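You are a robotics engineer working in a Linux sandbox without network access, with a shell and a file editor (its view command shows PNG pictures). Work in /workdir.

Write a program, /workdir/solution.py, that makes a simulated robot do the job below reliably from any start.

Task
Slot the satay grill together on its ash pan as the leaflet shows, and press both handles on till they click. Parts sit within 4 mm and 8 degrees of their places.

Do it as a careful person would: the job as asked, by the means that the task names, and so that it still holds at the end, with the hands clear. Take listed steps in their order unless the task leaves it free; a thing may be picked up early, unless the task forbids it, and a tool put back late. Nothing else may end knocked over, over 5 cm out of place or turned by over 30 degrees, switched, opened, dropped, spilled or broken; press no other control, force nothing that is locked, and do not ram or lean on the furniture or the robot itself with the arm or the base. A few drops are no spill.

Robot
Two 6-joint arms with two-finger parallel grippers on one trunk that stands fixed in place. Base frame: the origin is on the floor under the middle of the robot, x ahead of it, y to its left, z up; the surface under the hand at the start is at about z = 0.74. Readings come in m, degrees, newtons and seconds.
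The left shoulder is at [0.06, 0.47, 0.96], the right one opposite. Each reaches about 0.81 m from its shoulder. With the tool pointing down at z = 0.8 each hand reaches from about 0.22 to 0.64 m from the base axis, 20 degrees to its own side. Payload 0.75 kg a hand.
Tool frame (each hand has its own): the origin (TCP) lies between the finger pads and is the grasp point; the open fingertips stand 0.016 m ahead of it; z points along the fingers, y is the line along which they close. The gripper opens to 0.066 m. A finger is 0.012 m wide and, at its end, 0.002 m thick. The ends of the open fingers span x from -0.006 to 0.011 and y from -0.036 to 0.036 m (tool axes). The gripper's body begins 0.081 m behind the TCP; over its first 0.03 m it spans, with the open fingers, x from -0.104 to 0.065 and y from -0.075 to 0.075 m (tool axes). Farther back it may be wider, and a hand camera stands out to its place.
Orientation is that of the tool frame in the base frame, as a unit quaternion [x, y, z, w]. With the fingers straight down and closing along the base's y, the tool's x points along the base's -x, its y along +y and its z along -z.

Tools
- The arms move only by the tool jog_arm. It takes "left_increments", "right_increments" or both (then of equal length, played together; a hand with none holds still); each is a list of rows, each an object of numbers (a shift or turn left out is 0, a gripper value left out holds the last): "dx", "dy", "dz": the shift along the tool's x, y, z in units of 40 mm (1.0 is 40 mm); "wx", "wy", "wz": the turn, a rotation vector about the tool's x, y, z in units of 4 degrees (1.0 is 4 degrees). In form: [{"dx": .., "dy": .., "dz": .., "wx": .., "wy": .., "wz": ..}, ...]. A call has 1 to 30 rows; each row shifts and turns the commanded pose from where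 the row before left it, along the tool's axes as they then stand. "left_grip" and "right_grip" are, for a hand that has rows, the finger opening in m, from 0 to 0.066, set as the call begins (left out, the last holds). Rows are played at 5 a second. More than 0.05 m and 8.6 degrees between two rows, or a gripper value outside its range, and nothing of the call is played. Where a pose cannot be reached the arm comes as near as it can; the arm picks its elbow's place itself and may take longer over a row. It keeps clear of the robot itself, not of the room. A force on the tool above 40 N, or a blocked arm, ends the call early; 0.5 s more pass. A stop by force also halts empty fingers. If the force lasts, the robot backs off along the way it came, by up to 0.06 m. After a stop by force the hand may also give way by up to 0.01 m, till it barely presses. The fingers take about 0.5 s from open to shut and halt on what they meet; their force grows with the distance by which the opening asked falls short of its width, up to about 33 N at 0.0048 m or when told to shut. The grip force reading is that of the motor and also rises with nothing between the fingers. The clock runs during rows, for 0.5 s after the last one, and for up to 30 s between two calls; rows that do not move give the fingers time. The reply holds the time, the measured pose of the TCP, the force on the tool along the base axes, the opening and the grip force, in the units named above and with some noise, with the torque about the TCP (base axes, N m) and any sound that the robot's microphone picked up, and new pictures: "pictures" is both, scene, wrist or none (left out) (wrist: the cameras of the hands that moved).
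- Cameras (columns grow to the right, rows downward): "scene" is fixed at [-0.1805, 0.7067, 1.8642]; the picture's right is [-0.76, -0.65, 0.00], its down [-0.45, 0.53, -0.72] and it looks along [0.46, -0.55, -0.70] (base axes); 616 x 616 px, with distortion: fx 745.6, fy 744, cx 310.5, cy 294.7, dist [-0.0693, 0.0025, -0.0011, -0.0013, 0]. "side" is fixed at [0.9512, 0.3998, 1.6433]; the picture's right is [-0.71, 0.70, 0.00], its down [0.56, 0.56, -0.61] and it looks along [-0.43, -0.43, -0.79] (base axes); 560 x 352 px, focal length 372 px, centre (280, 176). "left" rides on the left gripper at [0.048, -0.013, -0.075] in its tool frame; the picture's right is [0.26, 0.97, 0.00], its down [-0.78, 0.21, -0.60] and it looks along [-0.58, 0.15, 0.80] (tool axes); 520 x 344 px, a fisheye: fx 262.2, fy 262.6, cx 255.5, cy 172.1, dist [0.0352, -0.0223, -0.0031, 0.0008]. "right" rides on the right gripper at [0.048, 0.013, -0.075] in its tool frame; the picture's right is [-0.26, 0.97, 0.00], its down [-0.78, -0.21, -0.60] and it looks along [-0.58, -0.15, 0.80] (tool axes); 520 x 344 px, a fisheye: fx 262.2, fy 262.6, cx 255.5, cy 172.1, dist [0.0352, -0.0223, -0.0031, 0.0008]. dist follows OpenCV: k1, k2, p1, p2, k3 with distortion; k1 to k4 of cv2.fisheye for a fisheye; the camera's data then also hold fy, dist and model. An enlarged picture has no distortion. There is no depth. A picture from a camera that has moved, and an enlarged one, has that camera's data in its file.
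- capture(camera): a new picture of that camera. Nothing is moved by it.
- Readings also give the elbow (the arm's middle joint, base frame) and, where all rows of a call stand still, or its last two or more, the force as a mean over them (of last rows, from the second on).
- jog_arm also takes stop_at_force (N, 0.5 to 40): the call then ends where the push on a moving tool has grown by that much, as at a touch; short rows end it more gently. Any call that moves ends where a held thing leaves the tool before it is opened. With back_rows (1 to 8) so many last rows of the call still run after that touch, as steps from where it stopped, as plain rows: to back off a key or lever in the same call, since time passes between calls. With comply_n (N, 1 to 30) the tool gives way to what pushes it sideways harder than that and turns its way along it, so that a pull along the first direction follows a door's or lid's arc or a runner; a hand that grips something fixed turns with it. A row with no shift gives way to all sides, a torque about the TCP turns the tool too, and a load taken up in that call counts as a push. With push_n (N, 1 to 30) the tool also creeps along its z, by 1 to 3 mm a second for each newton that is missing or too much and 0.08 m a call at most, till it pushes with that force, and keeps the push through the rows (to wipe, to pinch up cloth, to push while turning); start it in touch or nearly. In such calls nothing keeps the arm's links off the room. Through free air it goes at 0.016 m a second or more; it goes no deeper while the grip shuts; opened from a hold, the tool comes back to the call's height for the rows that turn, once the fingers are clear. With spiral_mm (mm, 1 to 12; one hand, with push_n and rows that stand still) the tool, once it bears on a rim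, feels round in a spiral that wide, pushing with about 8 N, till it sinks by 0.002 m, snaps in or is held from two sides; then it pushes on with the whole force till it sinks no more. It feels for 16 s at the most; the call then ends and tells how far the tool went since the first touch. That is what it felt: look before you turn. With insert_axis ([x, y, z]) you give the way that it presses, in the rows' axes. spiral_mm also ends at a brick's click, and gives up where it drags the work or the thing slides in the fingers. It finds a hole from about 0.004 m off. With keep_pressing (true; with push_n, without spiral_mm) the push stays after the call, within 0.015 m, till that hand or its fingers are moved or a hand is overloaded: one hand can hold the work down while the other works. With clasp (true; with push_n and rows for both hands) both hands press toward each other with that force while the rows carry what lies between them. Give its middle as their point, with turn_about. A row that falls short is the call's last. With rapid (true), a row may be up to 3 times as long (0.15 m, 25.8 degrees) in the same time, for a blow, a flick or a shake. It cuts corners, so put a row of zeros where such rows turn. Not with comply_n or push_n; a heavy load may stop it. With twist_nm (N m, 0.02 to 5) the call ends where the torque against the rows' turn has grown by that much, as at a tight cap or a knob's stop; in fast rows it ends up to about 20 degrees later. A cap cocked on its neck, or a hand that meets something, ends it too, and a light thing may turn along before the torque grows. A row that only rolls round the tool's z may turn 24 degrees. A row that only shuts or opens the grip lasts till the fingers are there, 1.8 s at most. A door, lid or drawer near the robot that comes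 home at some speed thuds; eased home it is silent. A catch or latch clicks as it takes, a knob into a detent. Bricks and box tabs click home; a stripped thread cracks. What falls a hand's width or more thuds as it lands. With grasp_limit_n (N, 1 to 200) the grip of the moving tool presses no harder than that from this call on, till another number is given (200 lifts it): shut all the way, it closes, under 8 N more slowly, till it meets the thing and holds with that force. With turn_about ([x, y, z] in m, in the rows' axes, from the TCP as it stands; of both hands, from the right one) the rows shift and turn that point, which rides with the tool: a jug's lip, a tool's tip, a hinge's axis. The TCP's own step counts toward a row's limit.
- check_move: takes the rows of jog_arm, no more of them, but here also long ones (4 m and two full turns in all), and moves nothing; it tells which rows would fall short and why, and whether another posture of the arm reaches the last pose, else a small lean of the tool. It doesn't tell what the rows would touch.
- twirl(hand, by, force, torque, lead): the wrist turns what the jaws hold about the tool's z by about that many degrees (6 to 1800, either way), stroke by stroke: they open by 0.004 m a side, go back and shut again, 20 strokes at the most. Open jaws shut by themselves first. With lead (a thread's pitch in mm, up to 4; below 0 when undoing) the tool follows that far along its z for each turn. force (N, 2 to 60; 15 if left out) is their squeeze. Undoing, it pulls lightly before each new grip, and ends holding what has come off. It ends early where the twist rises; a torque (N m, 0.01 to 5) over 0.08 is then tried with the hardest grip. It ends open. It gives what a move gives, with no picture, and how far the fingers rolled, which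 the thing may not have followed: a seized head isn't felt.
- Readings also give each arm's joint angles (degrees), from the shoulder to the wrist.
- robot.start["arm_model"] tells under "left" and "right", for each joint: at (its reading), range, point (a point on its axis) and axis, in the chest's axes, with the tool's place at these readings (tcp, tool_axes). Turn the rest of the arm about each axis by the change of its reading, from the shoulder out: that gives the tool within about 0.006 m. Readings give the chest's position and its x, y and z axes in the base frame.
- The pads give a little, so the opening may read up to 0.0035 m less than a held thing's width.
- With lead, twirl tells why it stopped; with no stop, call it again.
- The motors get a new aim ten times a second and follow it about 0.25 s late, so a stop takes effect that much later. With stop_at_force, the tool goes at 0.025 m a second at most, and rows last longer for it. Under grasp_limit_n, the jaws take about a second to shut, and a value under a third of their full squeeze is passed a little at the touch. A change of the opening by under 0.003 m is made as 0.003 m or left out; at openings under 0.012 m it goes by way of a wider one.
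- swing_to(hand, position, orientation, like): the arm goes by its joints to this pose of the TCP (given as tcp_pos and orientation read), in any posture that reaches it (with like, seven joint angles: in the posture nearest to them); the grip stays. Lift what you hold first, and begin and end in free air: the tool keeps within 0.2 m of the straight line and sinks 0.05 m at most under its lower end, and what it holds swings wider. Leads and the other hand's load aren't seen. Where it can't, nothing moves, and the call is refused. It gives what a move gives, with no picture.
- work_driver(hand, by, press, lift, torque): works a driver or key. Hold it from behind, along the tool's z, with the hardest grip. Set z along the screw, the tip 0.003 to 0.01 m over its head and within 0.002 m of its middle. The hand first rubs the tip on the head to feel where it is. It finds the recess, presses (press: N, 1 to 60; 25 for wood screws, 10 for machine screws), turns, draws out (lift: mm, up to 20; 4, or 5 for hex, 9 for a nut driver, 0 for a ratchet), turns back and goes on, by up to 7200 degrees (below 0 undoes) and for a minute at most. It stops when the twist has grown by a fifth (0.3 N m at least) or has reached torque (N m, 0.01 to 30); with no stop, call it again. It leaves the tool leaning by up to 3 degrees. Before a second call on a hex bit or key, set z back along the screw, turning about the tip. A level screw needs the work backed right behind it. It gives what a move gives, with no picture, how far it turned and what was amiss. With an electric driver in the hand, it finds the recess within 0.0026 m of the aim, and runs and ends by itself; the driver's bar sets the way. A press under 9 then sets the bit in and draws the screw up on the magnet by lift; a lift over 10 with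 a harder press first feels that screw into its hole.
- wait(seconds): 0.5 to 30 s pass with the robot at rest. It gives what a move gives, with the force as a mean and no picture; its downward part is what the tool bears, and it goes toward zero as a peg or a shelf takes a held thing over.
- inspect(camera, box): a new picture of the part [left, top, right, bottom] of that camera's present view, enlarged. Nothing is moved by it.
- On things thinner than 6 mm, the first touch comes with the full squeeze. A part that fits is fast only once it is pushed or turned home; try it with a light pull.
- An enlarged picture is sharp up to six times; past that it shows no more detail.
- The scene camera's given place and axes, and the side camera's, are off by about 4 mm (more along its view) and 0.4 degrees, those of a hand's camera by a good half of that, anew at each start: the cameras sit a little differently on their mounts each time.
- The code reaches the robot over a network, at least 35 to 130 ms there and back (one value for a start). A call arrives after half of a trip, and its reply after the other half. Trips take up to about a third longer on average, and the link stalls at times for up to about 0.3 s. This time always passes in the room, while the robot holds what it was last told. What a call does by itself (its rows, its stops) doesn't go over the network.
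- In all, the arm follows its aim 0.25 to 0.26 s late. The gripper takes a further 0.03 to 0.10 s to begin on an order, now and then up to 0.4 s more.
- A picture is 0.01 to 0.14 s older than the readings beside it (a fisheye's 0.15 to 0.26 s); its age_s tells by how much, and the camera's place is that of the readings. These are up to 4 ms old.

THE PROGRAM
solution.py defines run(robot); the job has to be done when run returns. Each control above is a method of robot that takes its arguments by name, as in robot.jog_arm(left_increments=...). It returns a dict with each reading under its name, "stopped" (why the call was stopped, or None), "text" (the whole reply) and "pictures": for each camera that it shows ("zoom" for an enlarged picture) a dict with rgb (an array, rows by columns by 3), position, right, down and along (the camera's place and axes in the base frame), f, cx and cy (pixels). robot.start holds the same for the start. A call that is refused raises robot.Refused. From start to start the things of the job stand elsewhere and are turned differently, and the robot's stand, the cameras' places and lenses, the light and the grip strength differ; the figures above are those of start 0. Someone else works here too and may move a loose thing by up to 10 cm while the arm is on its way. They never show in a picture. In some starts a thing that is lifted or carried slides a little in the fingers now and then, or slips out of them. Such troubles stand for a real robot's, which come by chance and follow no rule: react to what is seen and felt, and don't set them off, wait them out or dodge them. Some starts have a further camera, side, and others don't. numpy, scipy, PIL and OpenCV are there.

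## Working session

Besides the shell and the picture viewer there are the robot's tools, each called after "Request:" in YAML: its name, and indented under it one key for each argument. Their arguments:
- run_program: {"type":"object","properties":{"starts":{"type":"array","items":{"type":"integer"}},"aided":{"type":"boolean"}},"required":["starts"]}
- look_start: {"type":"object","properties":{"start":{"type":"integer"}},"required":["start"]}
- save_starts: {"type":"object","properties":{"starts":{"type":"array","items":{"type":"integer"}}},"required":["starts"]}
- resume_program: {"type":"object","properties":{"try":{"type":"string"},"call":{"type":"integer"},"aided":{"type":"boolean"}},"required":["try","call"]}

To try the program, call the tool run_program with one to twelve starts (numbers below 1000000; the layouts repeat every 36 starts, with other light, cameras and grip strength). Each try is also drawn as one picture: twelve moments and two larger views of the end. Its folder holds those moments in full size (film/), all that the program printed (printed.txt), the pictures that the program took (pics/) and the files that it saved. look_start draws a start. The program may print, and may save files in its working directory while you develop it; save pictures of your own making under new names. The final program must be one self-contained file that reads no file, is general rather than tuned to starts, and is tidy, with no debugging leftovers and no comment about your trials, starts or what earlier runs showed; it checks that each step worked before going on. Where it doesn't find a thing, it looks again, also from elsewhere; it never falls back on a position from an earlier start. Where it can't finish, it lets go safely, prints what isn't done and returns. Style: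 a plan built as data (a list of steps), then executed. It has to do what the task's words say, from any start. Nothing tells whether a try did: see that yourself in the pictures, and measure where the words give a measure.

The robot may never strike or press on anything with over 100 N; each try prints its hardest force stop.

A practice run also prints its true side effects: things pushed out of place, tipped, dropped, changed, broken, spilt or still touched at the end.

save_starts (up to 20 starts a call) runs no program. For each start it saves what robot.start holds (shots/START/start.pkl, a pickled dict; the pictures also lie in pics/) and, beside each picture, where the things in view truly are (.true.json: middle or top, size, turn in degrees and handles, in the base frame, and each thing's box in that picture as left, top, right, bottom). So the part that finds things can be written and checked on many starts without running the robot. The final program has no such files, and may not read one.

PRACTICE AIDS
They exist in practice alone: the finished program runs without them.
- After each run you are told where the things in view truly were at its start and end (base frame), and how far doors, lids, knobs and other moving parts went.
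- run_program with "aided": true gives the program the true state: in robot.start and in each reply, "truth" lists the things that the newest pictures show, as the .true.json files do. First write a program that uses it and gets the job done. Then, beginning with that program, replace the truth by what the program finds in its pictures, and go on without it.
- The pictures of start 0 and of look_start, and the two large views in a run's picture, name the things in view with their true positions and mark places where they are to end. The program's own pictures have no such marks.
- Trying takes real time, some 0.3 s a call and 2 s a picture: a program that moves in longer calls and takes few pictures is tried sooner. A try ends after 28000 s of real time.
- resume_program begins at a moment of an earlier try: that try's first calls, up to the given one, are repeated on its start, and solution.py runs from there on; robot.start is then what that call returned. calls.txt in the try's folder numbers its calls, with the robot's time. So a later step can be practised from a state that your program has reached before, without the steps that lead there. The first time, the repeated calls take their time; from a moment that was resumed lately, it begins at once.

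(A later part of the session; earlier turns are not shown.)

```bash
cd /workdir; cat src/30_vision.py src/35_finding.py
```

```text
# ----------------------------------------------------------------------------- seeing

class Frame:
    """A thing, hand or camera: its pose on its parent, and how unsure that is (None: sure)."""

    def __init__(self, local, parent=None, shape=None, doubt=None, kind=None, traced=True):
        self.local, self.parent, self.shape, self.doubt, self.kind = local, parent, shape, doubt, kind
        self.traced = traced
        self.seen, self.match = 0, 0.0

    @property
    def pose(self):
        return self.local if self.parent is None else self.parent.pose @ self.local

    @pose.setter
    def pose(self, T):
        self.local = T if self.parent is None else inverse(self.parent.pose) @ T

    def lineage(self):
        return [self] + ([] if self.parent is None else self.parent.lineage())

    def attach(self, parent):
        self.parent, self.pose = parent, self.pose


def tint(rgb):
    """Log brightness and two log hues; steps in them don't depend on exposure or colour cast."""
    return np.log(np.asarray(rgb, "f") + 6) @ np.array([[1 / 3, 1, -0.5], [1 / 3, 0, 1], [1 / 3, -1, -0.5]], "f")


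UPRIGHT, LEVEL, STRAYS = np.array(list(MATERIALS.values())).transpose(1, 0, 2)
Hits = namedtuple("Hits", "distance body face material normal")
Traces = namedtuple("Traces", "body edge point slope pixel across scale step stray weight")


class View:
    """A picture with its lens and the frame of its camera."""

    def __init__(self, picture, frame):
        self.rgb, self.frame = np.asarray(picture["rgb"], "f"), frame
        self.focal = np.array([picture["f"], picture.get("fy", picture["f"])])
        self.centre = np.array([picture["cx"], picture["cy"]]) - 0.5
        self.dist = np.array(picture.get("dist", np.zeros(5)), float)
        self.fisheye = picture.get("model") == "fisheye"
        self.size = np.array(self.rgb.shape[1::-1])
        self.blinds, self.seen, self.match = [], 0, 0.0

    def frozen(self, moving, doubt):
        """This view as it stays valid after the camera and the moving bodies have gone elsewhere."""
        view = copy.copy(self)
        view.frame = Frame(self.frame.pose, doubt=doubt)
        view.blinds = [Frame(body.pose, shape=body.shape, traced=False) for body in moving]
        return view

    def project(self, points):
        """Pixels of points in the base frame; those outside the lens's field land far away."""
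        x, y, z = np.moveaxis(apply(inverse(self.frame.pose), points), -1, 0)
        k, r = self.dist, np.hypot(x, y) + 1e-12
        angle = np.arctan2(r, z)
        if self.fisheye:
            grow = angle * np.polyval([*k[::-1], 1], angle ** 2) / r
            u, v = x * grow, y * grow
        else:
            x, y = x / np.maximum(z, 1e-6), y / np.maximum(z, 1e-6)
            r2 = x * x + y * y
            grow = np.polyval([k[4], k[1], k[0], 1], r2)
            u = x * grow + 2 * k[2] * x * y + k[3] * (r2 + 2 * x * x)
            v = y * grow + 2 * k[3] * x * y + k[2] * (r2 + 2 * y * y)
        return np.where((angle < 1.04)[..., None], np.stack([u, v], -1) * self.focal + self.centre, -1e4)

    def rays(self, pixels):
        lens = np.array([[self.focal[0], 0, self.centre[0]], [0, self.focal[1], self.centre[1]], [0, 0, 1]])
        undo = cv2.fisheye.undistortPoints if self.fisheye else cv2.undistortPoints
        flat = undo(np.array(pixels, float).reshape(-1, 1, 2), lens, self.dist).reshape(-1, 2)
        return unit(np.c_[flat, np.ones(len(flat))]) @ self.frame.pose[:3, :3].T

    def shows(self, pixels, margin=0):
        return np.all((pixels >= margin) & (pixels <= self.size - 1 - margin), -1)

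    def colours(self, pixels):
        return cv2.remap(self.rgb, pixels.astype("f"), None, cv2.INTER_LINEAR, borderMode=cv2.BORDER_REPLICATE)


def cast(bodies, origin, rays):
    """What each ray meets first."""
    n = len(rays)
    hits = Hits(np.full(n, np.inf), np.full(n, -1), np.zeros(n, int), np.zeros(n, int), np.tile(Z, (n, 1)))
    for k, body in enumerate(bodies):
        T = body.pose
        distance, face = body.shape.cast((origin - T[:3, 3]) @ T[:3, :3], rays @ T[:3, :3])
        new = np.flatnonzero(distance < hits.distance)
        hits.distance[new], hits.body[new], hits.face[new] = distance[new], k, face[new]
        hits.material[new] = body.shape.material[face[new] // 6]
        hits.normal[new] = body.shape.normal.reshape(-1, 3)[face[new]] @ T[:3, :3].T
    return hits


def visible(view, bodies, points):
    """Which of these points a view shows, with nothing in front of them."""
    eye = view.frame.pose[:3, 3]
    hits = cast(bodies + view.blinds, eye, unit(points - eye))
    return view.shows(view.project(points), 12) & (hits.distance > np.linalg.norm(points - eye, axis=1) - 6 * MM)


def outline(view, body, spacing):
    """Points on the edges of a body that face the camera, about spacing pixels apart."""
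    shape, T, eye = body.shape, body.pose, view.frame.pose[:3, 3]
    facing = np.einsum("nij,nj->ni", shape.sides, apply(inverse(T), eye) - shape.point) > 0
    k = np.flatnonzero(facing.any(1))
    point = apply(T, shape.point[k])
    pixel = view.project(point)
    along = view.project(point + shape.step[k] @ T[:3, :3].T) - pixel
    pitch = np.linalg.norm(along, axis=1) + 1e-6
    keep = view.shows(pixel, 5) & (shape.index[k] % np.ceil(spacing / pitch) == 0) & (shape.room[k] * pitch > 1.8)
    return shape.edge[k[keep]], point[keep], pixel[keep], unit(along[keep])[:, ::-1] * (1, -1)


def trace(view, bodies, wanted, spacing=7):
    """The model's edges that should show in a view, with the step in colour to expect at each."""
    eye = view.frame.pose[:3, 3]
    outlines = [outline(view, body, spacing) for body in wanted]
    body = np.repeat([bodies.index(b) for b in wanted], [len(o[0]) for o in outlines])
    if not len(body):
        return None
    edge, point, pixel, across = map(np.concatenate, zip(*outlines))
    probes = pixel[:, None] + across[:, None] * np.array([-3, -0.8, 0.8, 3])[:, None]
    hits = Hits(*(a.reshape(len(body), 4, *a.shape[1:]) for a in cast(bodies + view.blinds, eye, view.rays(probes))))
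    distance = np.linalg.norm(point - eye, axis=1)
    scale = view.focal[0] / distance
    ahead = (distance[:, None] - hits.distance[:, 1:3]) / (1.5 * MM + 4 / scale)[:, None]
    own = hits.body[:, 1:3] == body[:, None]
    visible = (own & (ahead > -4)).any(1) & (ahead < np.where(own, 2, 1)).all(1)
    tints = UPRIGHT[hits.material] + np.maximum(hits.normal[..., 2:], 0) * (LEVEL - UPRIGHT)[hits.material]
    step = tints[:, 2] - tints[:, 1]
    stray = np.hypot(STRAYS[hits.material[:, 1]], STRAYS[hits.material[:, 2]])
    crease = hits.material[:, 1] == hits.material[:, 2]
    stray[crease] *= 0.7
    strength = np.linalg.norm(step, axis=1)
    clutter = np.linalg.norm(tints[:, [0, 3]] - tints[:, 1:3], axis=2).max(1)
    weight = np.where(crease, 0.4, 1.0) * np.where(clutter > 0.1, 0.4, 1.0)
    keep = visible & (strength > 0.13) & (clutter < 0.7 * strength)
    slope = np.stack([((view.project(point + 1e-5 * a) - pixel) * across).sum(1) / 1e-5 for a in (X, Y, Z)], 1)
    traces = Traces(body, edge + 1000 * body, point, slope, pixel, across, scale, step, stray, weight)
    return Traces(*(a[keep] for a in traces)) if keep.any() else None


def search(view, traces, reach, count=5):
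    """For each traced point, the likeliest edges in the picture across it: offsets and merits."""
    offsets = np.arange(-int(reach.max()) - 3, int(reach.max()) + 4)
    line = traces.pixel[:, None] + traces.across[:, None] * offsets[:, None]
    along = traces.across[:, None, ::-1] * (1, -1)
    profile = sum(view.colours(line + t * along) for t in (-1.3, 0, 1.3)) / 3
    slope = np.linalg.norm(profile[:, 2:] - profile[:, :-2], axis=2)
    before, here, after = slope[:, :-2], slope[:, 1:-1], slope[:, 2:]
    place = offsets[2:-2] + 0.5 * (after - before) / np.maximum(2 * here - before - after, 1e-6)
    tints = tint(profile)
    step = tints[:, 4:] - tints[:, :-4]
    place += 0.2 * np.clip(step[..., 0], -1.5, 1.5)
    expected = 0.9 * traces.step[:, None]
    misfit = ((step - expected) ** 2 / (traces.stray[:, None] ** 2 + (0.2 * expected) ** 2)).sum(2)
    size = np.linalg.norm(step, axis=2) / np.maximum(0.12, 0.3 * np.linalg.norm(expected, axis=2))
    merit = np.exp(-0.3 * misfit) * size ** 4 / (1 + size ** 4) * here ** 2 / (here ** 2 + 36)
    merit *= (here > before) & (here >= after) & (np.abs(place) <= reach[:, None]) & view.shows(line[:, 2:-2], 2)
    tops = np.argsort(-merit, 1)[:, :count]
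    merit = np.take_along_axis(merit, tops, 1)
    return np.where(merit > 0, np.take_along_axis(place, tops, 1), 0), merit


class Evidence:
    """Edges found near the model's in some views, and how these shift as the free frames move."""

    def __init__(self, views, bodies, free, covariance, wanted):
        self.bodies, columns = bodies, []
        for number, view in enumerate(views):
            riders = view.frame.lineage()
            signs = np.array([[int(f in b.lineage()) - int(f in riders) for f in free] for b in bodies])
            moving = [b for b, s in zip(bodies, signs) if b in wanted and s.any()]
            traces = trace(view, bodies, moving) if moving else None
            if traces is None:
                continue
            J = np.hstack([signs[traces.body, k, None] * np.c_[
                traces.slope @ T[:3, :3], np.cross(traces.point - T[:3, 3], traces.slope) @ T[:3, :3]]
                for k, T in enumerate(f.pose for f in free)])
            noise = np.hypot(0.45, 0.2 * MM * traces.scale)
            reach = np.minimum(3 * np.sqrt(((J @ covariance) * J).sum(1)) + 2 + 3 * noise, 70)
            _, group, size = np.unique(traces.edge, return_inverse=True, return_counts=True)
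            weight = traces.weight / (1 + size[group] / 6)
            columns.append((J, *search(view, traces, reach), noise, weight, traces.body, np.full(len(J), number)))
        if not columns:
            columns = [(np.zeros((0, 6 * len(free))), *np.zeros((2, 0, 5)), *np.zeros((4, 0)))]
        self.J, self.offset, self.merit, self.noise, self.weight, self.body, self.view = \
            map(np.concatenate, zip(*columns))

    def support(self, motion, blur):
        miss = self.offset - (self.J @ motion)[:, None]
        return self.merit * np.exp(-0.5 * miss ** 2 / (2 * self.noise ** 2 + blur ** 2)[:, None])

    def settle(self, motion, centre, information, blurs):
        """Climb from a motion to the nearest best one. Gives its score, it, and its information."""
        for blur in blurs:
            support = 12 * self.support(motion, blur)
            share = support / (1 + support.sum(1, keepdims=True))
            weight = self.weight / (self.noise ** 2 + blur ** 2)
            total = information + (self.J.T * (weight * share.sum(1))) @ self.J
            motion = np.linalg.solve(total, information @ centre + self.J.T @ (weight * (share * self.offset).sum(1)))
        score = self.weight @ np.log1p(12 * self.support(motion, blurs[-1]).max(1))
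        return score - 0.5 * (motion - centre) @ information @ (motion - centre), motion, total

    def agreement(self, motion, chosen):
        """How much edge should show among the chosen points, and the share of it that does."""
        weight = self.weight[chosen]
        found = np.minimum(self.support(motion, 0.5)[chosen].max(1) / 0.25, 1)
        return weight.sum(), float(weight @ found / max(weight.sum(), 1e-6))


def fit(views, bodies, free, wanted=None, guesses=12, rounds=3):
    """Move the free frames, within their doubt, till the edges of the wanted bodies match the views."""
    wanted = [b for b in (bodies if wanted is None else wanted) if b.traced]
    origins = [f.local for f in free]
    prior = block_diag(*(f.doubt for f in free))
    information, covariance = np.linalg.inv(prior), prior
    random = np.random.default_rng(0)
    for stage in range(rounds):
        evidence = Evidence(views, bodies, free, covariance, wanted)
        centre = np.concatenate([untwist(inverse(f.local) @ T) for f, T in zip(free, origins)])
        sway = np.sqrt(np.median(np.r_[((evidence.J @ covariance) * evidence.J).sum(1), 1]))
        starts = [(np.zeros(len(centre)), min(sway, 12))]
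        if stage == 0:
            draws = random.standard_normal((guesses, len(centre))) @ np.linalg.cholesky(prior).T
            starts += [(draw, min(sway / 2, 8)) for draw in draws]
        tries = [evidence.settle(start, centre, information, np.geomspace(max(blur, 1), 0.7, 8))
                 for start, blur in starts]
        score, motion, total = evidence.settle(max(tries, key=lambda t: t[0])[1], centre, information, [0.5, 0, 0])
        for frame, part in zip(free, motion.reshape(-1, 6)):
            frame.local = frame.local @ twist(part)
        posterior = np.linalg.inv(total)
        covariance = 2 * posterior + 0.01 * prior
        if np.abs(evidence.J @ motion).max(initial=0) < 4:
            break
    for k, frame in enumerate(free):
        frame.doubt = posterior[6 * k:6 * k + 6, 6 * k:6 * k + 6]
    for body in wanted:
        body.seen, body.match = evidence.agreement(motion, evidence.body == bodies.index(body))
    for k, view in enumerate(views):
        view.seen, view.match = evidence.agreement(motion, evidence.view == k)
    return score


def camera_pose(picture):
    axes = np.array([picture["right"], picture["down"], picture["along"]]).T
    return pose(picture["position"], Rotation.from_matrix(axes).as_matrix())


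# ---------------------------------------------------------------------------- finding

def likeness(tints, material):
    """Log likelihood that these colours, taken beside the board's, are those of a material."""
    stray = STRAYS[material]
    span, miss = (LEVEL - UPRIGHT)[material] / stray, (tints - UPRIGHT[material]) / stray
    share = np.clip((miss * span).sum(-1) / np.maximum((span * span).sum(-1), 1e-6), 0, 1)
    return -3.5 * np.log1p(((miss - share[..., None] * span) ** 2).sum(-1) / 4) - np.log(stray).sum(-1)


class Stains:
    """For each cell of a view, how much more it looks like a material than like what should be there.

    For a slender part, any streak on the bare board or table counts as well.
    """

    CELL = 3

    def __init__(self, view, things, material, slender, points):
        self.eye, self.grid = view.frame.pose[:3, 3], view.size // self.CELL
        columns, rows = self.grid * self.CELL
        cells = cv2.resize(view.rgb[:rows, :columns], tuple(self.grid), interpolation=cv2.INTER_AREA)
        tints = tint(cells).reshape(-1, 3)
        self.rays = view.rays((np.indices(self.grid).T.reshape(-1, 2) + 0.5) * self.CELL - 0.5)
        hits = cast(things + view.blinds, self.eye, self.rays)
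        names = np.array(list(MATERIALS))[hits.material]
        ground = np.isin(names, ("board", "table")) & (hits.normal[:, 2] > 0.9)
        if ground.any():
            casts = tints[ground] - LEVEL[hits.material[ground]]
            tints -= np.median(casts[casts[:, 0] >= np.quantile(casts[:, 0], 0.3)], axis=0)
        self.stain = (np.clip(likeness(tints, material) - likeness(tints, hits.material), -2, 2) / 2).astype("f")
        if slender:
            radius = round(0.013 * view.focal[0] / np.linalg.norm(self.eye - points.mean(0)) / self.CELL)
            streaks = (tint(cells) - tint(cv2.medianBlur(cells.astype("B"), 2 * radius + 1))) / (0.15, 0.08, 0.04)
            self.stain = np.maximum(self.stain, np.minimum(np.linalg.norm(streaks, axis=2).ravel() * ground - 1, 0.7))
        depth = np.where(self.grown(np.isin(names, ("robot", "paper", "unknown")), 5), 0, hits.distance)
        pixels = view.project(points)
        self.shown = view.shows(pixels, self.CELL) & (ground.sum() > 500)
        self.cells = np.where(self.shown, ((pixels + 0.5) // self.CELL) @ (1, self.grid[0]), 0).astype("i")
        self.shown &= np.linalg.norm(points - self.eye, axis=1) < depth[self.cells] + MM

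    def grown(self, mask, cells):
        return cv2.dilate(mask.astype("B").reshape(self.grid[::-1]), np.ones((cells, cells))).ravel() > 0

    def explain(self, part):
        """Wipe out the stain that a part accounts for."""
        self.stain[self.grown(cast([part], self.eye, self.rays).body == 0, 3)] = -0.2

    def before_points(self):
        return self.stain[self.cells] * self.shown


def level_doubt(T, sideways, yaw, height=0.1, tilt=0.2):
    """Doubt about a thing at T that may have slid and turned on what it rests on."""
    return carried(spread((sideways, sideways, height), (tilt, tilt, yaw)), pose(axes=T[:3, :3]))


def settle(part, things):
    """Let a part come to rest on the things under it, if that moves it only a little. Tells whether so."""
    shape, T = part.shape, part.pose
    for _ in range(3):
        points, middle = apply(T, shape.point[::2]), apply(T, shape.middle)
        floor = np.full(len(points), BOARD_TOP + TABLE.high[2])
        for thing in things:
            if thing is not part and thing.traced:
                heights = np.arange(-12, 9)[:, None] * MM + np.round(points[:, 2], 3)
                probes = apply(inverse(thing.pose), points * (1, 1, 0) + (heights - 0.5 * MM)[..., None] * Z)
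                inside = thing.shape.outside_box(probes) < 0
                inside[inside] = thing.shape.outside(probes[inside]).min(1, initial=1) < 0
                floor = np.maximum(floor, (heights * inside).max(0))
        lifts = np.c_[np.ones(len(points)), np.cross(points - middle, Z)[:, :2]]
        rise, *tip = linprog([1, 0, 0], -lifts, points[:, 2] - floor, bounds=[(-1, 1)] + [(-0.3, 0.3)] * 2).x
        T = pose(middle) @ twist([0, 0, rise, *tip, 0]) @ pose(-middle) @ T
    near = np.linalg.norm(apply(T, shape.box) - apply(part.pose, shape.box), axis=1).mean() < 5.5 * MM
    if near:
        part.local = part.local @ inverse(part.pose) @ T
    return near


class Hunt:
    """A search for parts of one kind in a box: first by their colour in all views, then by their edges."""

    VOXEL = 3 * MM

    def __init__(self, kind, views, things, low, high):
        self.kind, self.shape, self.views, self.things, self.low = kind, SHAPES[kind], views, list(things), low
        self.size = np.ceil((high - low) / self.VOXEL).astype(int)
        self.points = low + np.indices(self.size).reshape(3, -1).T * self.VOXEL
        self.random, self.filling = np.random.default_rng(0), self.shape.filling(60) - self.shape.middle
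        self.stains = [Stains(view, things, self.shape.material[0], kind == "bar", self.points) for view in views]
        self.penalty = np.zeros(len(self.points))
        for thing in things:
            if thing.shape in (BOARD, TABLE):
                corners = apply(thing.pose, thing.shape.corners[0])
                self.penalty[((self.points > corners.min(0) - Z) & (self.points < corners.max(0) - MM)).all(1)] = 1

    def merits(self, clue, places, turns):
        cells = np.rint((self.filling @ turns.as_matrix().swapaxes(1, 2) + (places - self.low)[:, None]) / self.VOXEL)
        inside = ((cells >= 0) & (cells < self.size)).all(-1)
        clues = clue[np.ravel_multi_index(cells.astype(int).T, self.size, mode="clip").T]
        return np.where(inside, clues, -0.5).mean(1)

    def guess(self):
        """The best pose by colour that a round of random trials comes to, and its merit."""
        clue = (sum(s.before_points() for s in self.stains) - 0.2) / (sum(s.shown for s in self.stains) + 0.5) - self.penalty
        random, odds = self.random, np.maximum(clue, 0) ** 3 + 1e-9
        faces = Rotation.from_euler("x", 90 * random.choice(4, (6000, 1), p=(0.4, 0.25, 0.1, 0.25)), degrees=True)
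        turns = Rotation.from_euler("z", random.uniform(0, 2 * np.pi, (6000, 1))) * faces
        turns = Rotation.from_rotvec(random.normal(0, 0.5, (6000, 3)) * (random.random((6000, 1)) < 0.3)) * turns
        places = random.choice(self.points, 6000, p=odds / odds.sum()) - turns.apply(random.choice(self.filling, 6000))
        for scale, keep in zip(np.geomspace(1, 0.08, 14), np.geomspace(150, 1, 14).round().astype(int)):
            merits = self.merits(clue, places, turns) - 0.15 * np.arccos(np.abs(turns.as_matrix()[:, 2]).max(1).clip(0, 1))
            broods = merits.reshape(-1, 25)
            fittest = (broods.argmax(1) + 25 * np.arange(len(broods)))[np.argsort(-broods.max(1))[:keep]].repeat(25)
            shake = random.normal(0, scale, (len(fittest), 6)) * (np.arange(len(fittest)) % 25 > 0)[:, None]
            places = places[fittest] + shake[:, :3] * (8 * MM, 8 * MM, 4 * MM)
            turns = Rotation.from_rotvec(shake[:, 3:] * (0.1, 0.1, 0.25)) * turns[fittest]
        return pose(places[0], turns[0].as_matrix()) @ pose(-self.shape.middle), merits.max()

    def match(self, part):
        """Fit a part to the views; these may give a little."""
        views = [view.frozen(view.blinds, view.frame.doubt) for view in self.views
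                 if view.shows(view.project(part.pose[:3, 3]), -40)]
        return fit(views, self.things + [part], [part] + [view.frame for view in views], [part], guesses=20, rounds=4)

    def trial(self, T):
        """Fit a part from this pose. It scores the less, the less it could lie like that."""
        part = Frame(T, shape=self.shape, doubt=spread(3, 4), kind=self.kind)
        score = 0.6 * self.match(part)
        if settle(part, self.things):
            part.doubt = level_doubt(part.pose, 2, 2)
            score = self.match(part)
        body = apply(part.pose, self.filling + self.shape.middle)
        buried = max(np.mean(t.shape.outside(apply(inverse(t.pose), body)).min(1) < -MM) for t in self.things)
        return score * (buried < 0.15 and clearance([part], self.things) < 4 * MM), part

    def next(self):
        """The likeliest part that is not yet known, or None if the guess does not hold."""
        T, merit = self.guess()
        self.penalty[self.shape.outside_box(apply(inverse(T), self.points)) < 4 * MM] += 0.3
        if merit < 0.15:
            return None
        if self.kind in ("bar", "handle"):
            T = self.shape.spun(T, turned(X, -np.arctan2(T[2, 1], T[2, 2]) / DEG))
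        trials = [self.trial(self.shape.spun(T, rotation)) for rotation in ALIKE[self.kind]]
        score, part = max(trials, key=lambda trial: trial[0])
        log('  hunt', self.kind, round(merit, 2), [round(t[0]) for t in trials], round(part.seen), round(part.match, 2), apply(part.pose, self.shape.middle) / MM)
        if score < 10 or part.match < 0.5:
            return None
        for stains in self.stains:
            stains.explain(part)
        self.things.append(part)
        return part


def slot_shade(view, bodies, T):
    """How much darker a handle's underside is along its middle, were the handle at T; nan if it doesn't show."""
    eye = view.frame.pose[:3, 3]
    points = apply(T, np.stack(np.meshgrid(np.arange(-15, 16, 5), np.arange(-8, 9), 0), -1)[:, :, 0] * MM)
    if unit(eye - T[:3, 3]) @ T[:3, 2] > -0.35 or visible(view, bodies, points[4:-4].reshape(-1, 3)).mean() < 0.8:
        return np.nan
    profile = np.convolve(np.median(tint(view.colours(view.project(points)))[..., 0], axis=1), np.ones(2) / 2, "valid")
    return max(min(profile[:k].max(), profile[k:].max()) - profile[k] for k in range(4, len(profile) - 4))
```

```bash
cd /workdir; cat src/70_plan.py src/75_stock.py src/78_descent.py
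```

```text
# ---------------------------------------------------------------------------- the plan

# A step puts one part at its place on the pan (millimetres, and degrees about the upright),
# into or onto its supports, which are earlier steps.
Step = namedtuple("Step", "name kind place yaw supports")
SIDE_FOOT = PAN_FLOOR + SLOT_FLOOR - SIDE_SLOT
TAB_TOP = PAN_FLOOR + SHAPES["end plate"].high[2] / MM
CROSS_PLATES = ("right end plate", "left end plate", "dividing plate")
SIDE_PLATES = ("far side plate", "near side plate")

PLAN = [
    Step("right end plate", "end plate", (0, -CHANNEL_Y, PAN_FLOOR), 0, ()),
    Step("left end plate", "end plate", (0, CHANNEL_Y, PAN_FLOOR), 0, ()),
    Step("dividing plate", "dividing plate", (0, 0, PAN_FLOOR), 0, ()),
    Step("far side plate", "side plate", (SLOT_X, 0, SIDE_FOOT), 90, CROSS_PLATES),
    Step("near side plate", "side plate", (-SLOT_X, 0, SIDE_FOOT), 90, CROSS_PLATES),
    Step("right grate", "grate", (0, -CHANNEL_Y / 2, PAN_FLOOR), 90, SIDE_PLATES),
    Step("left grate", "grate", (0, CHANNEL_Y / 2, PAN_FLOOR), 90, SIDE_PLATES),
    Step("middle bar", "bar", (0, 0, SIDE_FOOT + NOTCH_FLOOR), 0, SIDE_PLATES),
    Step("inner left bar", "bar", (0, BAR_PITCH, SIDE_FOOT + NOTCH_FLOOR), 0, SIDE_PLATES),
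    Step("outer left bar", "bar", (0, 2 * BAR_PITCH, SIDE_FOOT + NOTCH_FLOOR), 0, SIDE_PLATES),
    Step("inner right bar", "bar", (0, -BAR_PITCH, SIDE_FOOT + NOTCH_FLOOR), 0, SIDE_PLATES),
    Step("outer right bar", "bar", (0, -2 * BAR_PITCH, SIDE_FOOT + NOTCH_FLOOR), 0, SIDE_PLATES),
    Step("right handle", "handle", (0, -CHANNEL_Y, TAB_TOP - HANDLE_SLOT), 0, ("right end plate",)),
    Step("left handle", "handle", (0, CHANNEL_Y, TAB_TOP - HANDLE_SLOT), 0, ("left end plate",)),
]
STEPS = {step.name: step for step in PLAN}
KIT = Counter(step.kind for step in PLAN)

# How each kind goes in, by heights above its place: where it first meets its guides, where to check
# that it has not caught on an edge, how far to wiggle it if it has, where to look at it again, how
# far it swerves towards the pan's middle, so as to pass one guide after the other, and how far from
# its place it may come to sit.
Entry = namedtuple("Entry", "height checks wiggle looks swerve play", defaults=((), ((0, 0),), 2.5))
ENTRIES = {"end plate": Entry(14, (4,), (0, 2.2)),
           "dividing plate": Entry(14, (4,), (0, 2.2)),
           "side plate": Entry(60, (53, 40, 28, 14), (1.5, 1.5)),
           "grate": Entry(84, (78, 69, 66, 55, 34, 16), (2.2, 2.2), (55,), ((36, 0), (50, -2), (66, -2), (69, 4)), 3.4),
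           "bar": Entry(5, (), (0, 2)),
           "handle": Entry(HANDLE_SLOT, (11,), (0.8, 6), (5,))}
ONTO_THE_BOARD = Entry(0, (8,), (0, 0))

# Where the arm is too short to set a part right down, it may let it slide the last bit between
# its guides. These are the choices: lean, height above the place, and cost.
RELEASES = {kind: [(0, 0, 0)] for kind in KIT}
RELEASES["side plate"] += [(s * lean, lift, cost) for s in SIGNS
                           for lean, lift, cost in ((3, 12, 3.5), (6, 22, 5), (9, 25, 7.5), (12, 27, 12))]
RELEASES["grate"] += [(0, lift, 1 + lift / 4) for lift in (6, 12, 20, 30, 40)]
# A board that stands farther off than this is swung nearer, by no more than this at its
# middle. It turns about a point at its right end.
FARTHEST_BOARD, LONGEST_DRAW, BOARD_PIVOT = 0.525, 0.036, np.array([0, -0.445, 0])
# Spots on the board where one hand may lay a part down for the other, or for another grip.
SPOTS = [(-112, y) for y in range(-200, 121, 40)] + [(x, y) for x in (-40, 40) for y in (-190, -260)]


def leant(degrees, height):
    """A plate leant about a line at this height above its lower edge."""
    return pose(height * MM * Z) @ turned(X, degrees) @ pose(-height * MM * Z)


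def unrolled(part):
    """The pose of a bar, rolled about its length till its top looks up."""
    T = part.pose
    return part.shape.spun(T, turned(X, -np.arctan2(T[2, 1], T[2, 2]) / DEG))


def free_spots(cell, part):
    """Poses in which a part can be laid on the board, clear of all else."""
    others = [thing for thing in cell.parts + [cell.pan] if thing is not part]
    for (x, y), yaw in itertools.product(SPOTS, range(0, 180, 15)):
        T = pose((x * MM, y * MM, 0), turn(Z, yaw))
        ghost = Frame(shifted(T, 4 * MM * Z), cell.board, part.shape)
        if (apply(T, 0.8 * part.shape.box)[:, 0].min() > BOARD.low[0]
                and clearance([ghost], others, 13 * MM) > 12 * MM and clearance([ghost], [cell.board], 4 * MM) > 3.5 * MM):
            yield from (cell.board.pose @ T @ half for half in HALF_TURNS)


def sources(cell, part):
    """The tables of holds by which the arms can take a part where it is."""
    for arm in cell.arms:
        if arm.held is part:
            return [InHand(arm)]
    places, costs = [part.pose], [0]
    if part.kind == "bar":
        rolls = np.arange(-14, 15, 7)
        places = [shifted(part.shape.spun(unrolled(part), turned(X, roll)), 0.16 * abs(roll) * MM * Z) for roll in rolls]
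        costs = (rolls / 4) ** 2
    if part.kind == "side plate":
        leans = np.arange(-3, 4, 1.5)
        upright = part.pose @ leant(-np.arctan2(part.pose[2, 1], part.pose[2, 2]) / DEG, 10)
        places, costs = [upright @ leant(lean, 10) for lean in leans], np.abs(leans / 2.5) ** 3
    return [Holds(cell, arm, part, GRIPS[part.kind], places, costs, 0.04) for arm in cell.arms]


def endings(kind, seat):
    """The poses in which a part may be let go over a seat, each with its cost and the way down to it."""
    return [(seat @ pose(lift * MM * Z) @ leant(lean, SIDE_SLOT + 4) @ half, cost, (ENTRIES[kind].height - lift + 10) * MM)
            for lean, lift, cost in RELEASES[kind] for half in HALF_TURNS]


def easiest(cell, parts, most):
    """The one of these parts that is easiest to pick up, or None."""
    holds = cheapest([(directly, source, source) for part in parts for source in sources(cell, part)], most)
    return holds and holds[0].part


def shoves(shape, along):
    """How a lying part moves as a fingertip pushes on its side, this far from its middle, farther and farther."""
    if not along:
        return [pose(-way * MM * Y) for way in range(15, 76, 10)]
    pivot = (along * MM - np.copysign(np.hypot(along * MM, shape.high[0]), along)) * X
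    return [pose(pivot) @ turned(Z, -np.copysign(angle, along)) @ pose(-pivot) for angle in range(12, 37, 6)]


def rakings(cell, part):
    """Ways to move a lying part with the shut fingertips to where it can be picked up."""
    others = [thing for thing in cell.things() if thing is not part]

    def free(T):
        return clearance([Frame(shifted(T, 5 * MM * Z), shape=part.shape)], others) > MM

    for yaw, (along, grips) in itertools.product(range(0, 360, 90 if part.kind == "grate" else 180), HOOKS[part.kind].items()):
        place = unrolled(part) @ turned(Z, yaw)
        ends = list(itertools.takewhile(free, (place @ T @ inverse(place) @ part.pose for T in shoves(part.shape, along))))
        for arm in cell.arms if ends else ():
            yield by_raking, Holds(cell, arm, part, grips, [place], 0, 0.045), Holds(cell, arm, part, GRIPS[part.kind], ends, 0, 0.04)


def choose_way(cell, part, options):
    """The holds by which a part is best brought to one of these endings, or None."""
    starts, grips, ways = [source for source in sources(cell, part) if source.costs.min() < DEAREST], GRIPS[part.kind], []
    if not starts or not options:
        return None
    seats = {arm: Holds(cell, arm, part, grips, *zip(*options)) for arm in cell.arms}
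    spots = [] if "plate" in part.kind else list(free_spots(cell, part))
    ups = {arm: Holds(cell, arm, part, grips, spots, 0, 0.04) for arm in cell.arms if spots}
    for source in starts:
        arm, other, held = source.arm, cell.other(source.arm), isinstance(source, InHand)
        ways.append((directly, source, Holds(cell, arm, part, source.grips, *zip(*options)) if held else seats[arm]))
        ways.append((hand_to_hand, source, Meetings(cell, part, source, seats[other]), seats[other]))
        if spots:
            down = Holds(cell, arm, part, source.grips, spots, 0, 0.04) if held else ups[arm]
            ways += [(by_the_board, source, down, ups[taker], seats[taker]) for taker in cell.arms]
    return cheapest(ways)


# -------------------------------------------------------------------------- the stock

# Middles of the patches of the table that are searched for parts: first the right half, then all of it.
RIGHT_HALF = [(-0.1, -0.21), (0.08, -0.21), (0.08, -0.38), (-0.1, -0.38)]
WHOLE_TABLE = [(x, y) for y in (-0.48, -0.3, -0.1, 0.1, 0.3, 0.42) for x in (-0.13, 0.13)]
PATCH = np.array([(x, y, 0.01) for x in np.linspace(-0.1, 0.1, 5) for y in np.linspace(-0.1, 0.1, 5)])


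class Stock:
    """Keeps track of the parts that lie about."""

    def __init__(self, cell, fitted):
        self.cell, self.fitted = cell, fitted

    def loose(self, kind=None):
        taken = [*self.fitted.values(), *(arm.held for arm in self.cell.arms)]
        return [part for part in self.cell.parts if part not in taken and kind in (None, part.kind)]

    def missing(self):
        return KIT - Counter(part.kind for part in self.cell.parts)

    def peer(self, points, dislike):
        """A lasting view of some points from the nearer free hand."""
        cell = self.cell
        arm = min(cell.arms, key=lambda arm: (arm.held is not None, np.linalg.norm(arm.shoulder - points.mean(0))))
        cell.aim_camera(arm, points, dislike)
        arm.rest()
        view = cell.picture(arm.name)
        cell.measure([view], [arm], {})
        return view.frozen(cell.limbs(), HAND_DOUBT)

    def search(self, patches):
        """Look these patches over, forget the parts that are gone from there, and find those that are missing."""
        cell = self.cell
        centres = apply(cell.board.pose, np.c_[patches, np.zeros(len(patches))])
        views = [self.peer(centre + PATCH, lambda d: 4 * (1 - d[:, 2])) for centre in centres]
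        cell.withdraw()
        views += [cell.close_up(name, centre, 0.16).frozen(cell.limbs(), FIXED_DOUBT)
                  for centre in centres for name in cell.fixed_cameras]
        for part in self.loose():
            before, part.doubt = part.local, level_doubt(part.pose, 1.5, 1)
            fit(views, cell.things(), [part], [part])
            if part.seen > 10 and part.match < 0.35:
                log('forget', part.kind, part.pose[:3, 3] / MM, part.seen, part.match)
                cell.parts.remove(part)
            part.local = before
        low = np.maximum(centres.min(0) - (0.15, 0.15, 0.012), cell.table.pose[:3, 3] + TABLE.low - 0.02)
        for kind in ("grate", "side plate", "end plate", "dividing plate", "handle", "bar"):
            if self.missing()[kind]:
                hunt = Hunt(kind, views, cell.things(), low, centres.max(0) + (0.19, 0.16, 0.05))
                for _ in range(self.missing()[kind] + 6):
                    part = hunt.next() if self.missing()[kind] else None
                    if part:
                        part.attach(cell.board)
                        cell.parts.append(part)
                        if kind == "handle":
                            self.find_slot(part, views)
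        snap('stock', views[:4], cell.things())

    def find_slot(self, handle, views):
        """Roll a handle's model till its slot is where the real one is; look at its sides if need be."""
        cell, odds = self.cell, []
        for T in sorted((handle.shape.spun(handle.pose, roll) for roll in ROLLS), key=lambda T: T[2, 2]):
            shades = np.array([slot_shade(view, cell.things(), T) for view in views])
            fitting = abs(T[:3, 2] @ handle.pose[:3, 2]) > 0.7
            if np.isnan(shades).all() and fitting and T[2, 2] < 0.7:
                wish = unit(Z - T[:3, 2])
                view = self.peer(apply(T, np.outer((-15, 0, 15), X * MM)), lambda d: 8 * (1 - d @ wish))
                shades = np.array([slot_shade(view, cell.things(), T)])
            log('slot', T[2, 2], fitting, shades)
            odds.append((2 * np.sign((shades > 0.12).sum() - (shades < 0.06).sum()) + fitting + 0.5 * T[2, 2], T))
            if odds[-1][0] > 2:
                break
        handle.pose = best(odds)

    def complete(self, near=None):
        """Find the parts that are not known: round a point if one is given, and farther afield while any lack."""
        rounds = [RIGHT_HALF, WHOLE_TABLE]
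        if near is not None:
            x, y, _ = apply(inverse(self.cell.board.pose), near)
            rounds[0] = [(x - 0.05, y - 0.04), (x + 0.05, y), (x - 0.03, y + 0.05)]
        for patches in rounds:
            if self.missing():
                self.search(patches)


# ----------------------------------------------------------------------- letting down

class Descent:
    """Lets the part in a hand down between its guides. Heights are in millimetres above the goal."""

    def __init__(self, arm, goal, entry, inward=0 * Y):
        self.arm, self.part, self.goal, self.entry, self.inward = arm, arm.held, goal, entry, inward
        self.bias, self.width = np.zeros(6), arm.opening

    def height(self):
        return (self.part.pose - self.goal)[2, 3] / MM

    def station(self, height):
        return shifted(self.goal, (height * Z + np.interp(height, *zip(*self.entry.swerve)) * self.inward) * MM)

    def tool(self, height):
        return self.station(height) @ twist(self.bias) @ inverse(self.part.local)

    def line_up(self):
        """Bring the part right over its guides. Each try comes from above, so that no joint sticks."""
        arm, height = self.arm, self.entry.height + 5
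        for attempt in range(5):
            above = self.tool(height + 7)
            path = arm.line(above, 0.007) + arm.line(self.tool(height), 0.004, above)
            arm.follow(path, free=attempt == 0)
            miss = untwist(inverse(self.station(height)) @ self.part.pose)
            log('  line', mmdeg(miss))
            if np.hypot(miss[0], abs(miss[1]) + abs(miss[5]) * self.part.shape.high[0]) < 1.5 * MM and abs(miss[2]) < 3.5 * MM:
                return
            self.bias -= miss * (0.7, 0.7, 0.4, 0.5, 0.5, 0.7) * (attempt > 0)

    def pried(self):
        """Tells whether the part hangs on one side, so that it twists the fingers apart."""
        return self.arm.opening > self.width + 1.1 * MM

    def caught(self, height):
        log('  down', round(height), mmdeg(untwist(inverse(self.goal) @ self.part.pose)), self.arm.reply[self.arm.name + '_force'])
        return self.height() > max(height, 0) + 2.2

    def wiggle(self, height, size):
        """Move the part round in small loops while it bears on an edge; near full stretch, by tilting it a little."""
        arm, grip, middle = self.arm, inverse(self.part.local), self.tool(height - size)
        nudges = np.array([twist(e) for e in np.sqrt(spread((1, 1, 2), 0.3))])
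        q = arm.joints_for(middle)
        rates = arm.joints_for(middle @ self.part.local @ nudges @ grip) - q
        if q[2] < STRAIGHT_ELBOW:
            rates = rates - rates[:, 1:3] @ np.linalg.pinv(rates[2:, 1:3]) @ rates[2:]
        phases = np.linspace(0, 4 * np.pi, 27)[1:]
        loops = np.c_[np.cos(phases), np.sin(phases)] * np.minimum(1.6 * np.sin(phases / 4), 1)[:, None]
        arm.follow(q + size * (loops * self.entry.wiggle) @ rates[:2], free=False)

    def lower(self, floor):
        """Go down to a height, and wiggle the part where it catches. Tells whether it got there."""
        for height in [h for h in self.entry.checks if floor + 2 < h < self.height()] + [floor]:
            if self.arm.follow(self.arm.line(self.tool(height), 0.004), free=False) or self.pried():
                return False
            sizes = [1.5, 1]
            while self.caught(height):
                if not sizes or self.pried():
                    return False
                self.wiggle(height, sizes.pop())
        return True

    def relieve(self, wholly):
        """Lift the part off what it has caught on, or wholly out of its guides."""
        rise = max(self.entry.height + 10 - self.height(), 10) if wholly or self.pried() else 10
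        self.arm.follow(self.arm.line(shifted(self.arm.hand.pose, rise * MM * Z), 0.005), free=False)
```

```bash
cd /workdir; cat src/60_grips.py
```

```text
# ------------------------------------------------------------------------------ grips

Grips = namedtuple("Grips", "poses widths costs")
# The gripper as balls in the tool's x-z plane: x, z and radius.
BALLS = np.array([(3, 9, 9), (0, -15, 17), (0, -48, 30), (0, -95, 42), (48, -90, 30), (-72, -114, 42),
                  (0, -160, 40), (0, -205, 48)]) * MM
HOOK_PLAY = 10
# Ways that cost more than the first are taken only if need be, and those over the second never.
DEAR, DEAREST = 45, 80


def face_grips(shape, points):
    """Grips on a plate's faces at these points, from every side on which its edge is near."""
    for (x, z), lean in itertools.product(points, range(-180, 180, 10)):
        T = tool_pose((x * MM, 0, z * MM), 0, lean)
        tip, behind = shape.outside(apply(T, np.outer((13, -42), Z * MM))).min(1)
        if tip < 0.1 * MM and behind > 2.5 * MM:
            yield T, 3, 0


def tip_grips(points, leans, heading, width, cost=0.0):
    """Grips that bring the lower corner of the fingertips to the height of these points."""
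    for (x, z), lean in itertools.product(points, leans):
        height = z + FINGER_HALF_WIDTH * abs(np.sin(lean * DEG))
        yield tool_pose((x * MM, 0, height * MM), heading, lean) @ pose(-FINGERTIP * Z), width, cost


def rolled_grips(shape, roll):
    """Grips from above on a block that lies rolled over."""
    _, width, height = np.abs(roll[:3, :3] @ (shape.high - shape.low))
    lying = pose(height / 2 * Z) @ roll @ pose(-shape.middle)
    for T, *rest in tip_grips(mirrored((0, 4), (21, 4)), range(-48, 49, 12), 0, width / MM):
        yield inverse(lying) @ T, *rest


def hooks(shape, along):
    """Poses of the shut fingers that end a little way off the side of a lying part, this far along it."""
    top = min(shape.high[2] / MM, 25)
    for heading, lean in itertools.product((55, 90, 125), range(-40, 57, 8)):
        place = np.array([along, shape.high[1] / MM + HOOK_PLAY + max(lean, 0) / 7, top - 5.5 + FINGER_HALF_WIDTH * abs(np.sin(lean * DEG))])
        yield tool_pose(place * MM, heading, lean) @ pose(-FINGERTIP * Z), 0, abs(heading - 90) / 35


def collect(weight, *lists):
    """Each grip with the hand either way round. It costs the more, the harder the part's weight turns it."""
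    rows = [(T @ flip @ pose(-FINGERTIP * X), width * MM, cost)
            for T, width, cost in itertools.chain(*lists) for flip in HALF_TURNS]
    poses, widths, costs = map(np.array, zip(*rows))
    offsets = (poses @ pose(12 * MM * Z + FINGERTIP * X))[:, 0, 3]
    return Grips(poses, widths, costs + (offsets / 0.06) ** 2 + (offsets * weight / 0.085) ** 4)


def mirrored(*points):
    return sorted({(s * x, z) for x, z in points for s in SIGNS})


GRIPS = {kind: collect(WEIGHTS[kind], *lists) for kind, lists in {
    "end plate": [face_grips(SHAPES["end plate"], mirrored((0, 93), (9, 93), (31, 64), (52, 28), (0, 11)))],
    "dividing plate": [face_grips(SHAPES["dividing plate"], mirrored((0, 52), (15, 52), (31, 52), (52, 28), (0, 11)))],
    "side plate": [face_grips(SHAPES["side plate"], mirrored((0, 55), (18, 57), (27, 56), (36, 55), (45, 56), (54, 57)))],
    "grate": [tip_grips(mirrored(point), range(-45, 46, 3), 0, 4, cost)
              for point, cost in (((0, 29), 0), ((0, 34), 1.5), ((8, 34), 4))]
    + [tip_grips([(0, z)], range(-45, 46, 3), 90, 28, cost) for z, cost in ((29, 1), (34, 2))],
    "bar": [tip_grips(mirrored((0, 1.4), (14, 1.4), (28, 1.4), (48, 1.4)), range(-56, 57, 8), 0, 8)],
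    "handle": [tip_grips([(0, 6)], range(-48, 49, 6), 0, 22), tip_grips(mirrored((13, 6)), range(-48, 49, 12), 0, 22, 3)]
    + [rolled_grips(SHAPES["handle"], roll) for roll in ROLLS[1:]],
}.items()}
PRESSES = collect(0, tip_grips([(0, SHAPES["handle"].high[2] / MM)], range(-48, 49, 6), 0, 0))
HOOKS = {kind: {along: collect(0, hooks(SHAPES[kind], along)) for along in places}
         for kind, places in (("grate", [0]), ("bar", [0, -42, 42]), ("handle", [0, -18, 18]))}
# The outer end plate's rack, by which the board can be held once it is empty.
RACK = np.array([*RACKS[2][1:3], 0]) * MM
RACK_GRIPS = collect(0, [(shifted(T, RACK), *rest) for T, *rest in tip_grips([(15, 2.5)], (10, 16), 0, 20)])


def way_out(tools):
    """The direction nearest to straight up in which open fingers come off a part."""
    across = tools[..., :3, 1]
    return unit(Z - across * across[..., 2:] - 0.05 * tools[..., :3, 2] * np.abs(across[..., 2:]))


def crowding(first, second):
    """For each pair out of two stacks of grips on one part, how much the two hands are in each other's way."""
    a, b = (np.einsum("nij,bj->nbi", poses[:, :3], np.c_[np.insert(BALLS[:, :2], 1, 0, 1), np.ones(len(BALLS))])
            for poses in (first, second))
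    room = np.min([cdist(a[:, i], b[:, j]) - BALLS[i, 2] - BALLS[j, 2]
                   for i, j in itertools.product(range(len(BALLS)), repeat=2)], 0)
    return np.where(room > 6 * MM, (12 * MM / np.maximum(room, MM)) ** 2, np.inf)


Hold = namedtuple("Hold", "arm part where grip width opening")


class Holds:
    """What it costs one arm to hold a part at each of some poses (rows) by each of some grips (columns).

    At first only the arm's reach is counted. Whether the hand has room is checked on demand.
    """

    def __init__(self, cell, arm, part, grips, places, surcharges, rises):
        self.cell, self.arm, self.part, self.grips, self.places = cell, arm, part, grips, np.array(places)
        tools = (self.places[:, None] @ grips.poses).reshape(-1, 4, 4)
        raised = tools.copy()
        raised[:, :3, 3] += way_out(tools) * np.repeat(np.broadcast_to(rises, len(places)), len(grips.poses))[:, None]
        lowest = (tools[:, 2, [0, 2]] @ BALLS[:, :2].T - BALLS[:, 2])[:, 3:].min(1) + tools[:, 2, 3] - BOARD_TOP
        costs = np.maximum(arm.strain(tools), arm.strain(raised)) + 1.5 * (1 + tools[:, 2, 2])
        costs += np.where(lowest > 0, np.maximum(1 - lowest / 0.06, 0) * 2, np.inf)
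        self.costs = costs.reshape(len(places), -1) + np.reshape(surcharges, (-1, 1)) + grips.costs / 2
        self.openings = {}

    def confirm(self, row, column):
        """Tells whether this cost already takes the room into account; from now on it does."""
        if (row, column) in self.openings:
            return True
        cell, arm, place, width = self.cell, self.arm, self.places[row], self.grips.widths[column]
        q = arm.joints_for(place @ self.grips.poses[column])
        bulk = [body for body in arm.gripper + arm.links if body not in arm.tips]
        gone = [self.part] + cell.other(arm).gripper + cell.other(arm).links
        self.openings[row, column], surcharge = None, np.inf
        room = min(cell.room(arm, q, min(width + 14 * MM, WIDE_OPEN), gone + arm.tips, 15 * MM), clearance(
            [Frame(self.grips.poses[column], shape=PALM)], [Frame(pose(), shape=self.part.shape)]))
        if room > 1.5 * MM:
            for play, least, price in ((28, 0.7, 0), (21, 0.7, 0.1), (14, 0.7, 0.4), (9, 0.7, 1.2), (5, 0.5, 4), (4, -2, 12)):
                opening = min(width + play * MM, WIDE_OPEN)
                if cell.room(arm, q, opening + play * MM / 4, gone + bulk, 2 * MM) > least * MM:
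                    self.openings[row, column], surcharge = opening, price + (8 * MM / room) ** 2
                    break
        self.costs[row, column] += surcharge
        return False

    def best(self, column):
        return self, self.costs[:, column].argmin(), column

    def hold(self, row, column):
        return Hold(self.arm, self.part, self.places[row], self.grips.poses[column], self.grips.widths[column],
                    self.openings[row, column])


class InHand:
    """The hold that an arm already has on a part, as a table with one entry that costs nothing."""

    def __init__(self, arm):
        self.arm, self.costs = arm, np.zeros((1, 1))
        self.grips = Grips(inverse(arm.held.local)[None], np.array([arm.held_width]), np.zeros(1))

    def confirm(self, row, column):
        return True

    def best(self, column):
        return self, 0, column


# Poses of a part's middle, from the board's, at which one hand may pass it to the other.
MEETINGS = np.array([pose((x, y, z), turn(Z, yaw) @ turn(X, tilt) @ turn(Y, roll))
                     for x, y, z in ((-0.12, 0, 0.15), (-0.12, 0.08, 0.15), (-0.11, 0.04, 0.23))
                     for yaw in range(0, 360, 20) for tilt in (0, -30, 30) for roll in range(-180, 180, 20)])


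class Meetings:
    """What it costs to pass a part from each grip of one arm (rows) to each grip of the other (columns).

    At first only the room for the two hands is counted. A place to meet is sought on demand.
    """

    def __init__(self, cell, part, source, seat):
        self.cell, self.part, self.tables, self.arm = cell, part, (source, seat), seat.arm
        self.places = cell.board.pose @ MEETINGS @ pose(-part.shape.middle)
        self.costs, self.found, self.strains = crowding(source.grips.poses, seat.grips.poses), {}, {}

    def strain(self, table, column):
        if (table, column) not in self.strains:
            tools = self.places @ table.grips.poses[column]
            self.strains[table, column] = table.arm.strain(tools) + np.maximum(0.5 + tools[:, 2, 2], 0) ** 2
        return self.strains[table, column]

    def confirm(self, row, column):
        if (row, column) in self.found:
            return True
        source, seat = self.tables
        giver, taker = source.arm, seat.arm
        strains = self.strain(source, row) + self.strain(seat, column) + 0.05 * (1 - self.places[:, 2, 2])
        self.found[row, column], surcharge = None, np.inf
        for k in np.argsort(strains)[:8]:
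            giver.posture(giver.joints_for(self.places[k] @ source.grips.poses[row]), 0.025)
            things = [thing for thing in self.cell.things() if thing is not self.part]
            free = (clearance(giver.gripper + giver.links + [Frame(self.places[k], shape=self.part.shape)], things) > 0.02
                    and self.cell.room(taker, taker.joints_for(self.places[k] @ seat.grips.poses[column]), 0.025,
                                       [self.part], 7 * MM) > 6 * MM)
            giver.posture(giver.joints, giver.opening)
            if free:
                self.found[row, column], surcharge = self.places[k], strains[k]
                break
        self.costs[row, column] += surcharge
        return False

    def hold(self, row, column):
        grips = self.tables[1].grips
        return Hold(self.arm, self.part, self.found[row, column], grips.poses[column], grips.widths[column],
                    min(grips.widths[column] + 0.022, WIDE_OPEN))


# Ways to get a part from its source to its seat. Each gives its least cost and the holds along it.

def directly(source, seat):
    costs = source.costs.min(0) + seat.costs.min(0)
    return costs.min(), [source.best(costs.argmin()), seat.best(costs.argmin())]


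def hand_to_hand(source, meetings, seat):
    costs = source.costs.min(0)[:, None] + meetings.costs + seat.costs.min(0)
    first, second = np.unravel_index(costs.argmin(), costs.shape)
    return costs.min() + 2.5, [source.best(first), (meetings, first, second), seat.best(second)]


def by_the_board(source, down, up, seat):
    there, onward = source.costs.min(0) + down.costs, up.costs + seat.costs.min(0)
    costs = there.min(1) + onward.min(1)
    spot = costs.argmin()
    first, second = there[spot].argmin(), onward[spot].argmin()
    return costs.min() + 2.5, [source.best(first), (down, spot, first), (up, spot, second), seat.best(second)]


def by_raking(hook, pick):
    return hook.costs.min() + 2 * pick.costs.min(), [table.best(table.costs.min(0).argmin()) for table in (hook, pick)]


def cheapest(ways, most=DEAREST):
    """The holds along the cheapest of these ways, each given as a function and its arguments, or None."""
    queue = [(0, k) for k in range(len(ways))]
    while queue and queue[0][0] < most:
        _, k = heapq.heappop(queue)
        cost, entries = ways[k][0](*ways[k][1:])
        entries_by_effort = sorted(entries[::-1], key=lambda entry: isinstance(entry[0], Meetings))
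        if cost < most and (not queue or cost <= queue[0][0]) and all(t.confirm(*at) for t, *at in entries_by_effort):
            if entries[0][0] is not entries[1][0]: log('way', ways[k][0].__name__, round(cost, 1), describe(entries))
            return [table.hold(*at) for table, *at in entries if not isinstance(table, InHand)]
        heapq.heappush(queue, (cost, k))
    return None
```

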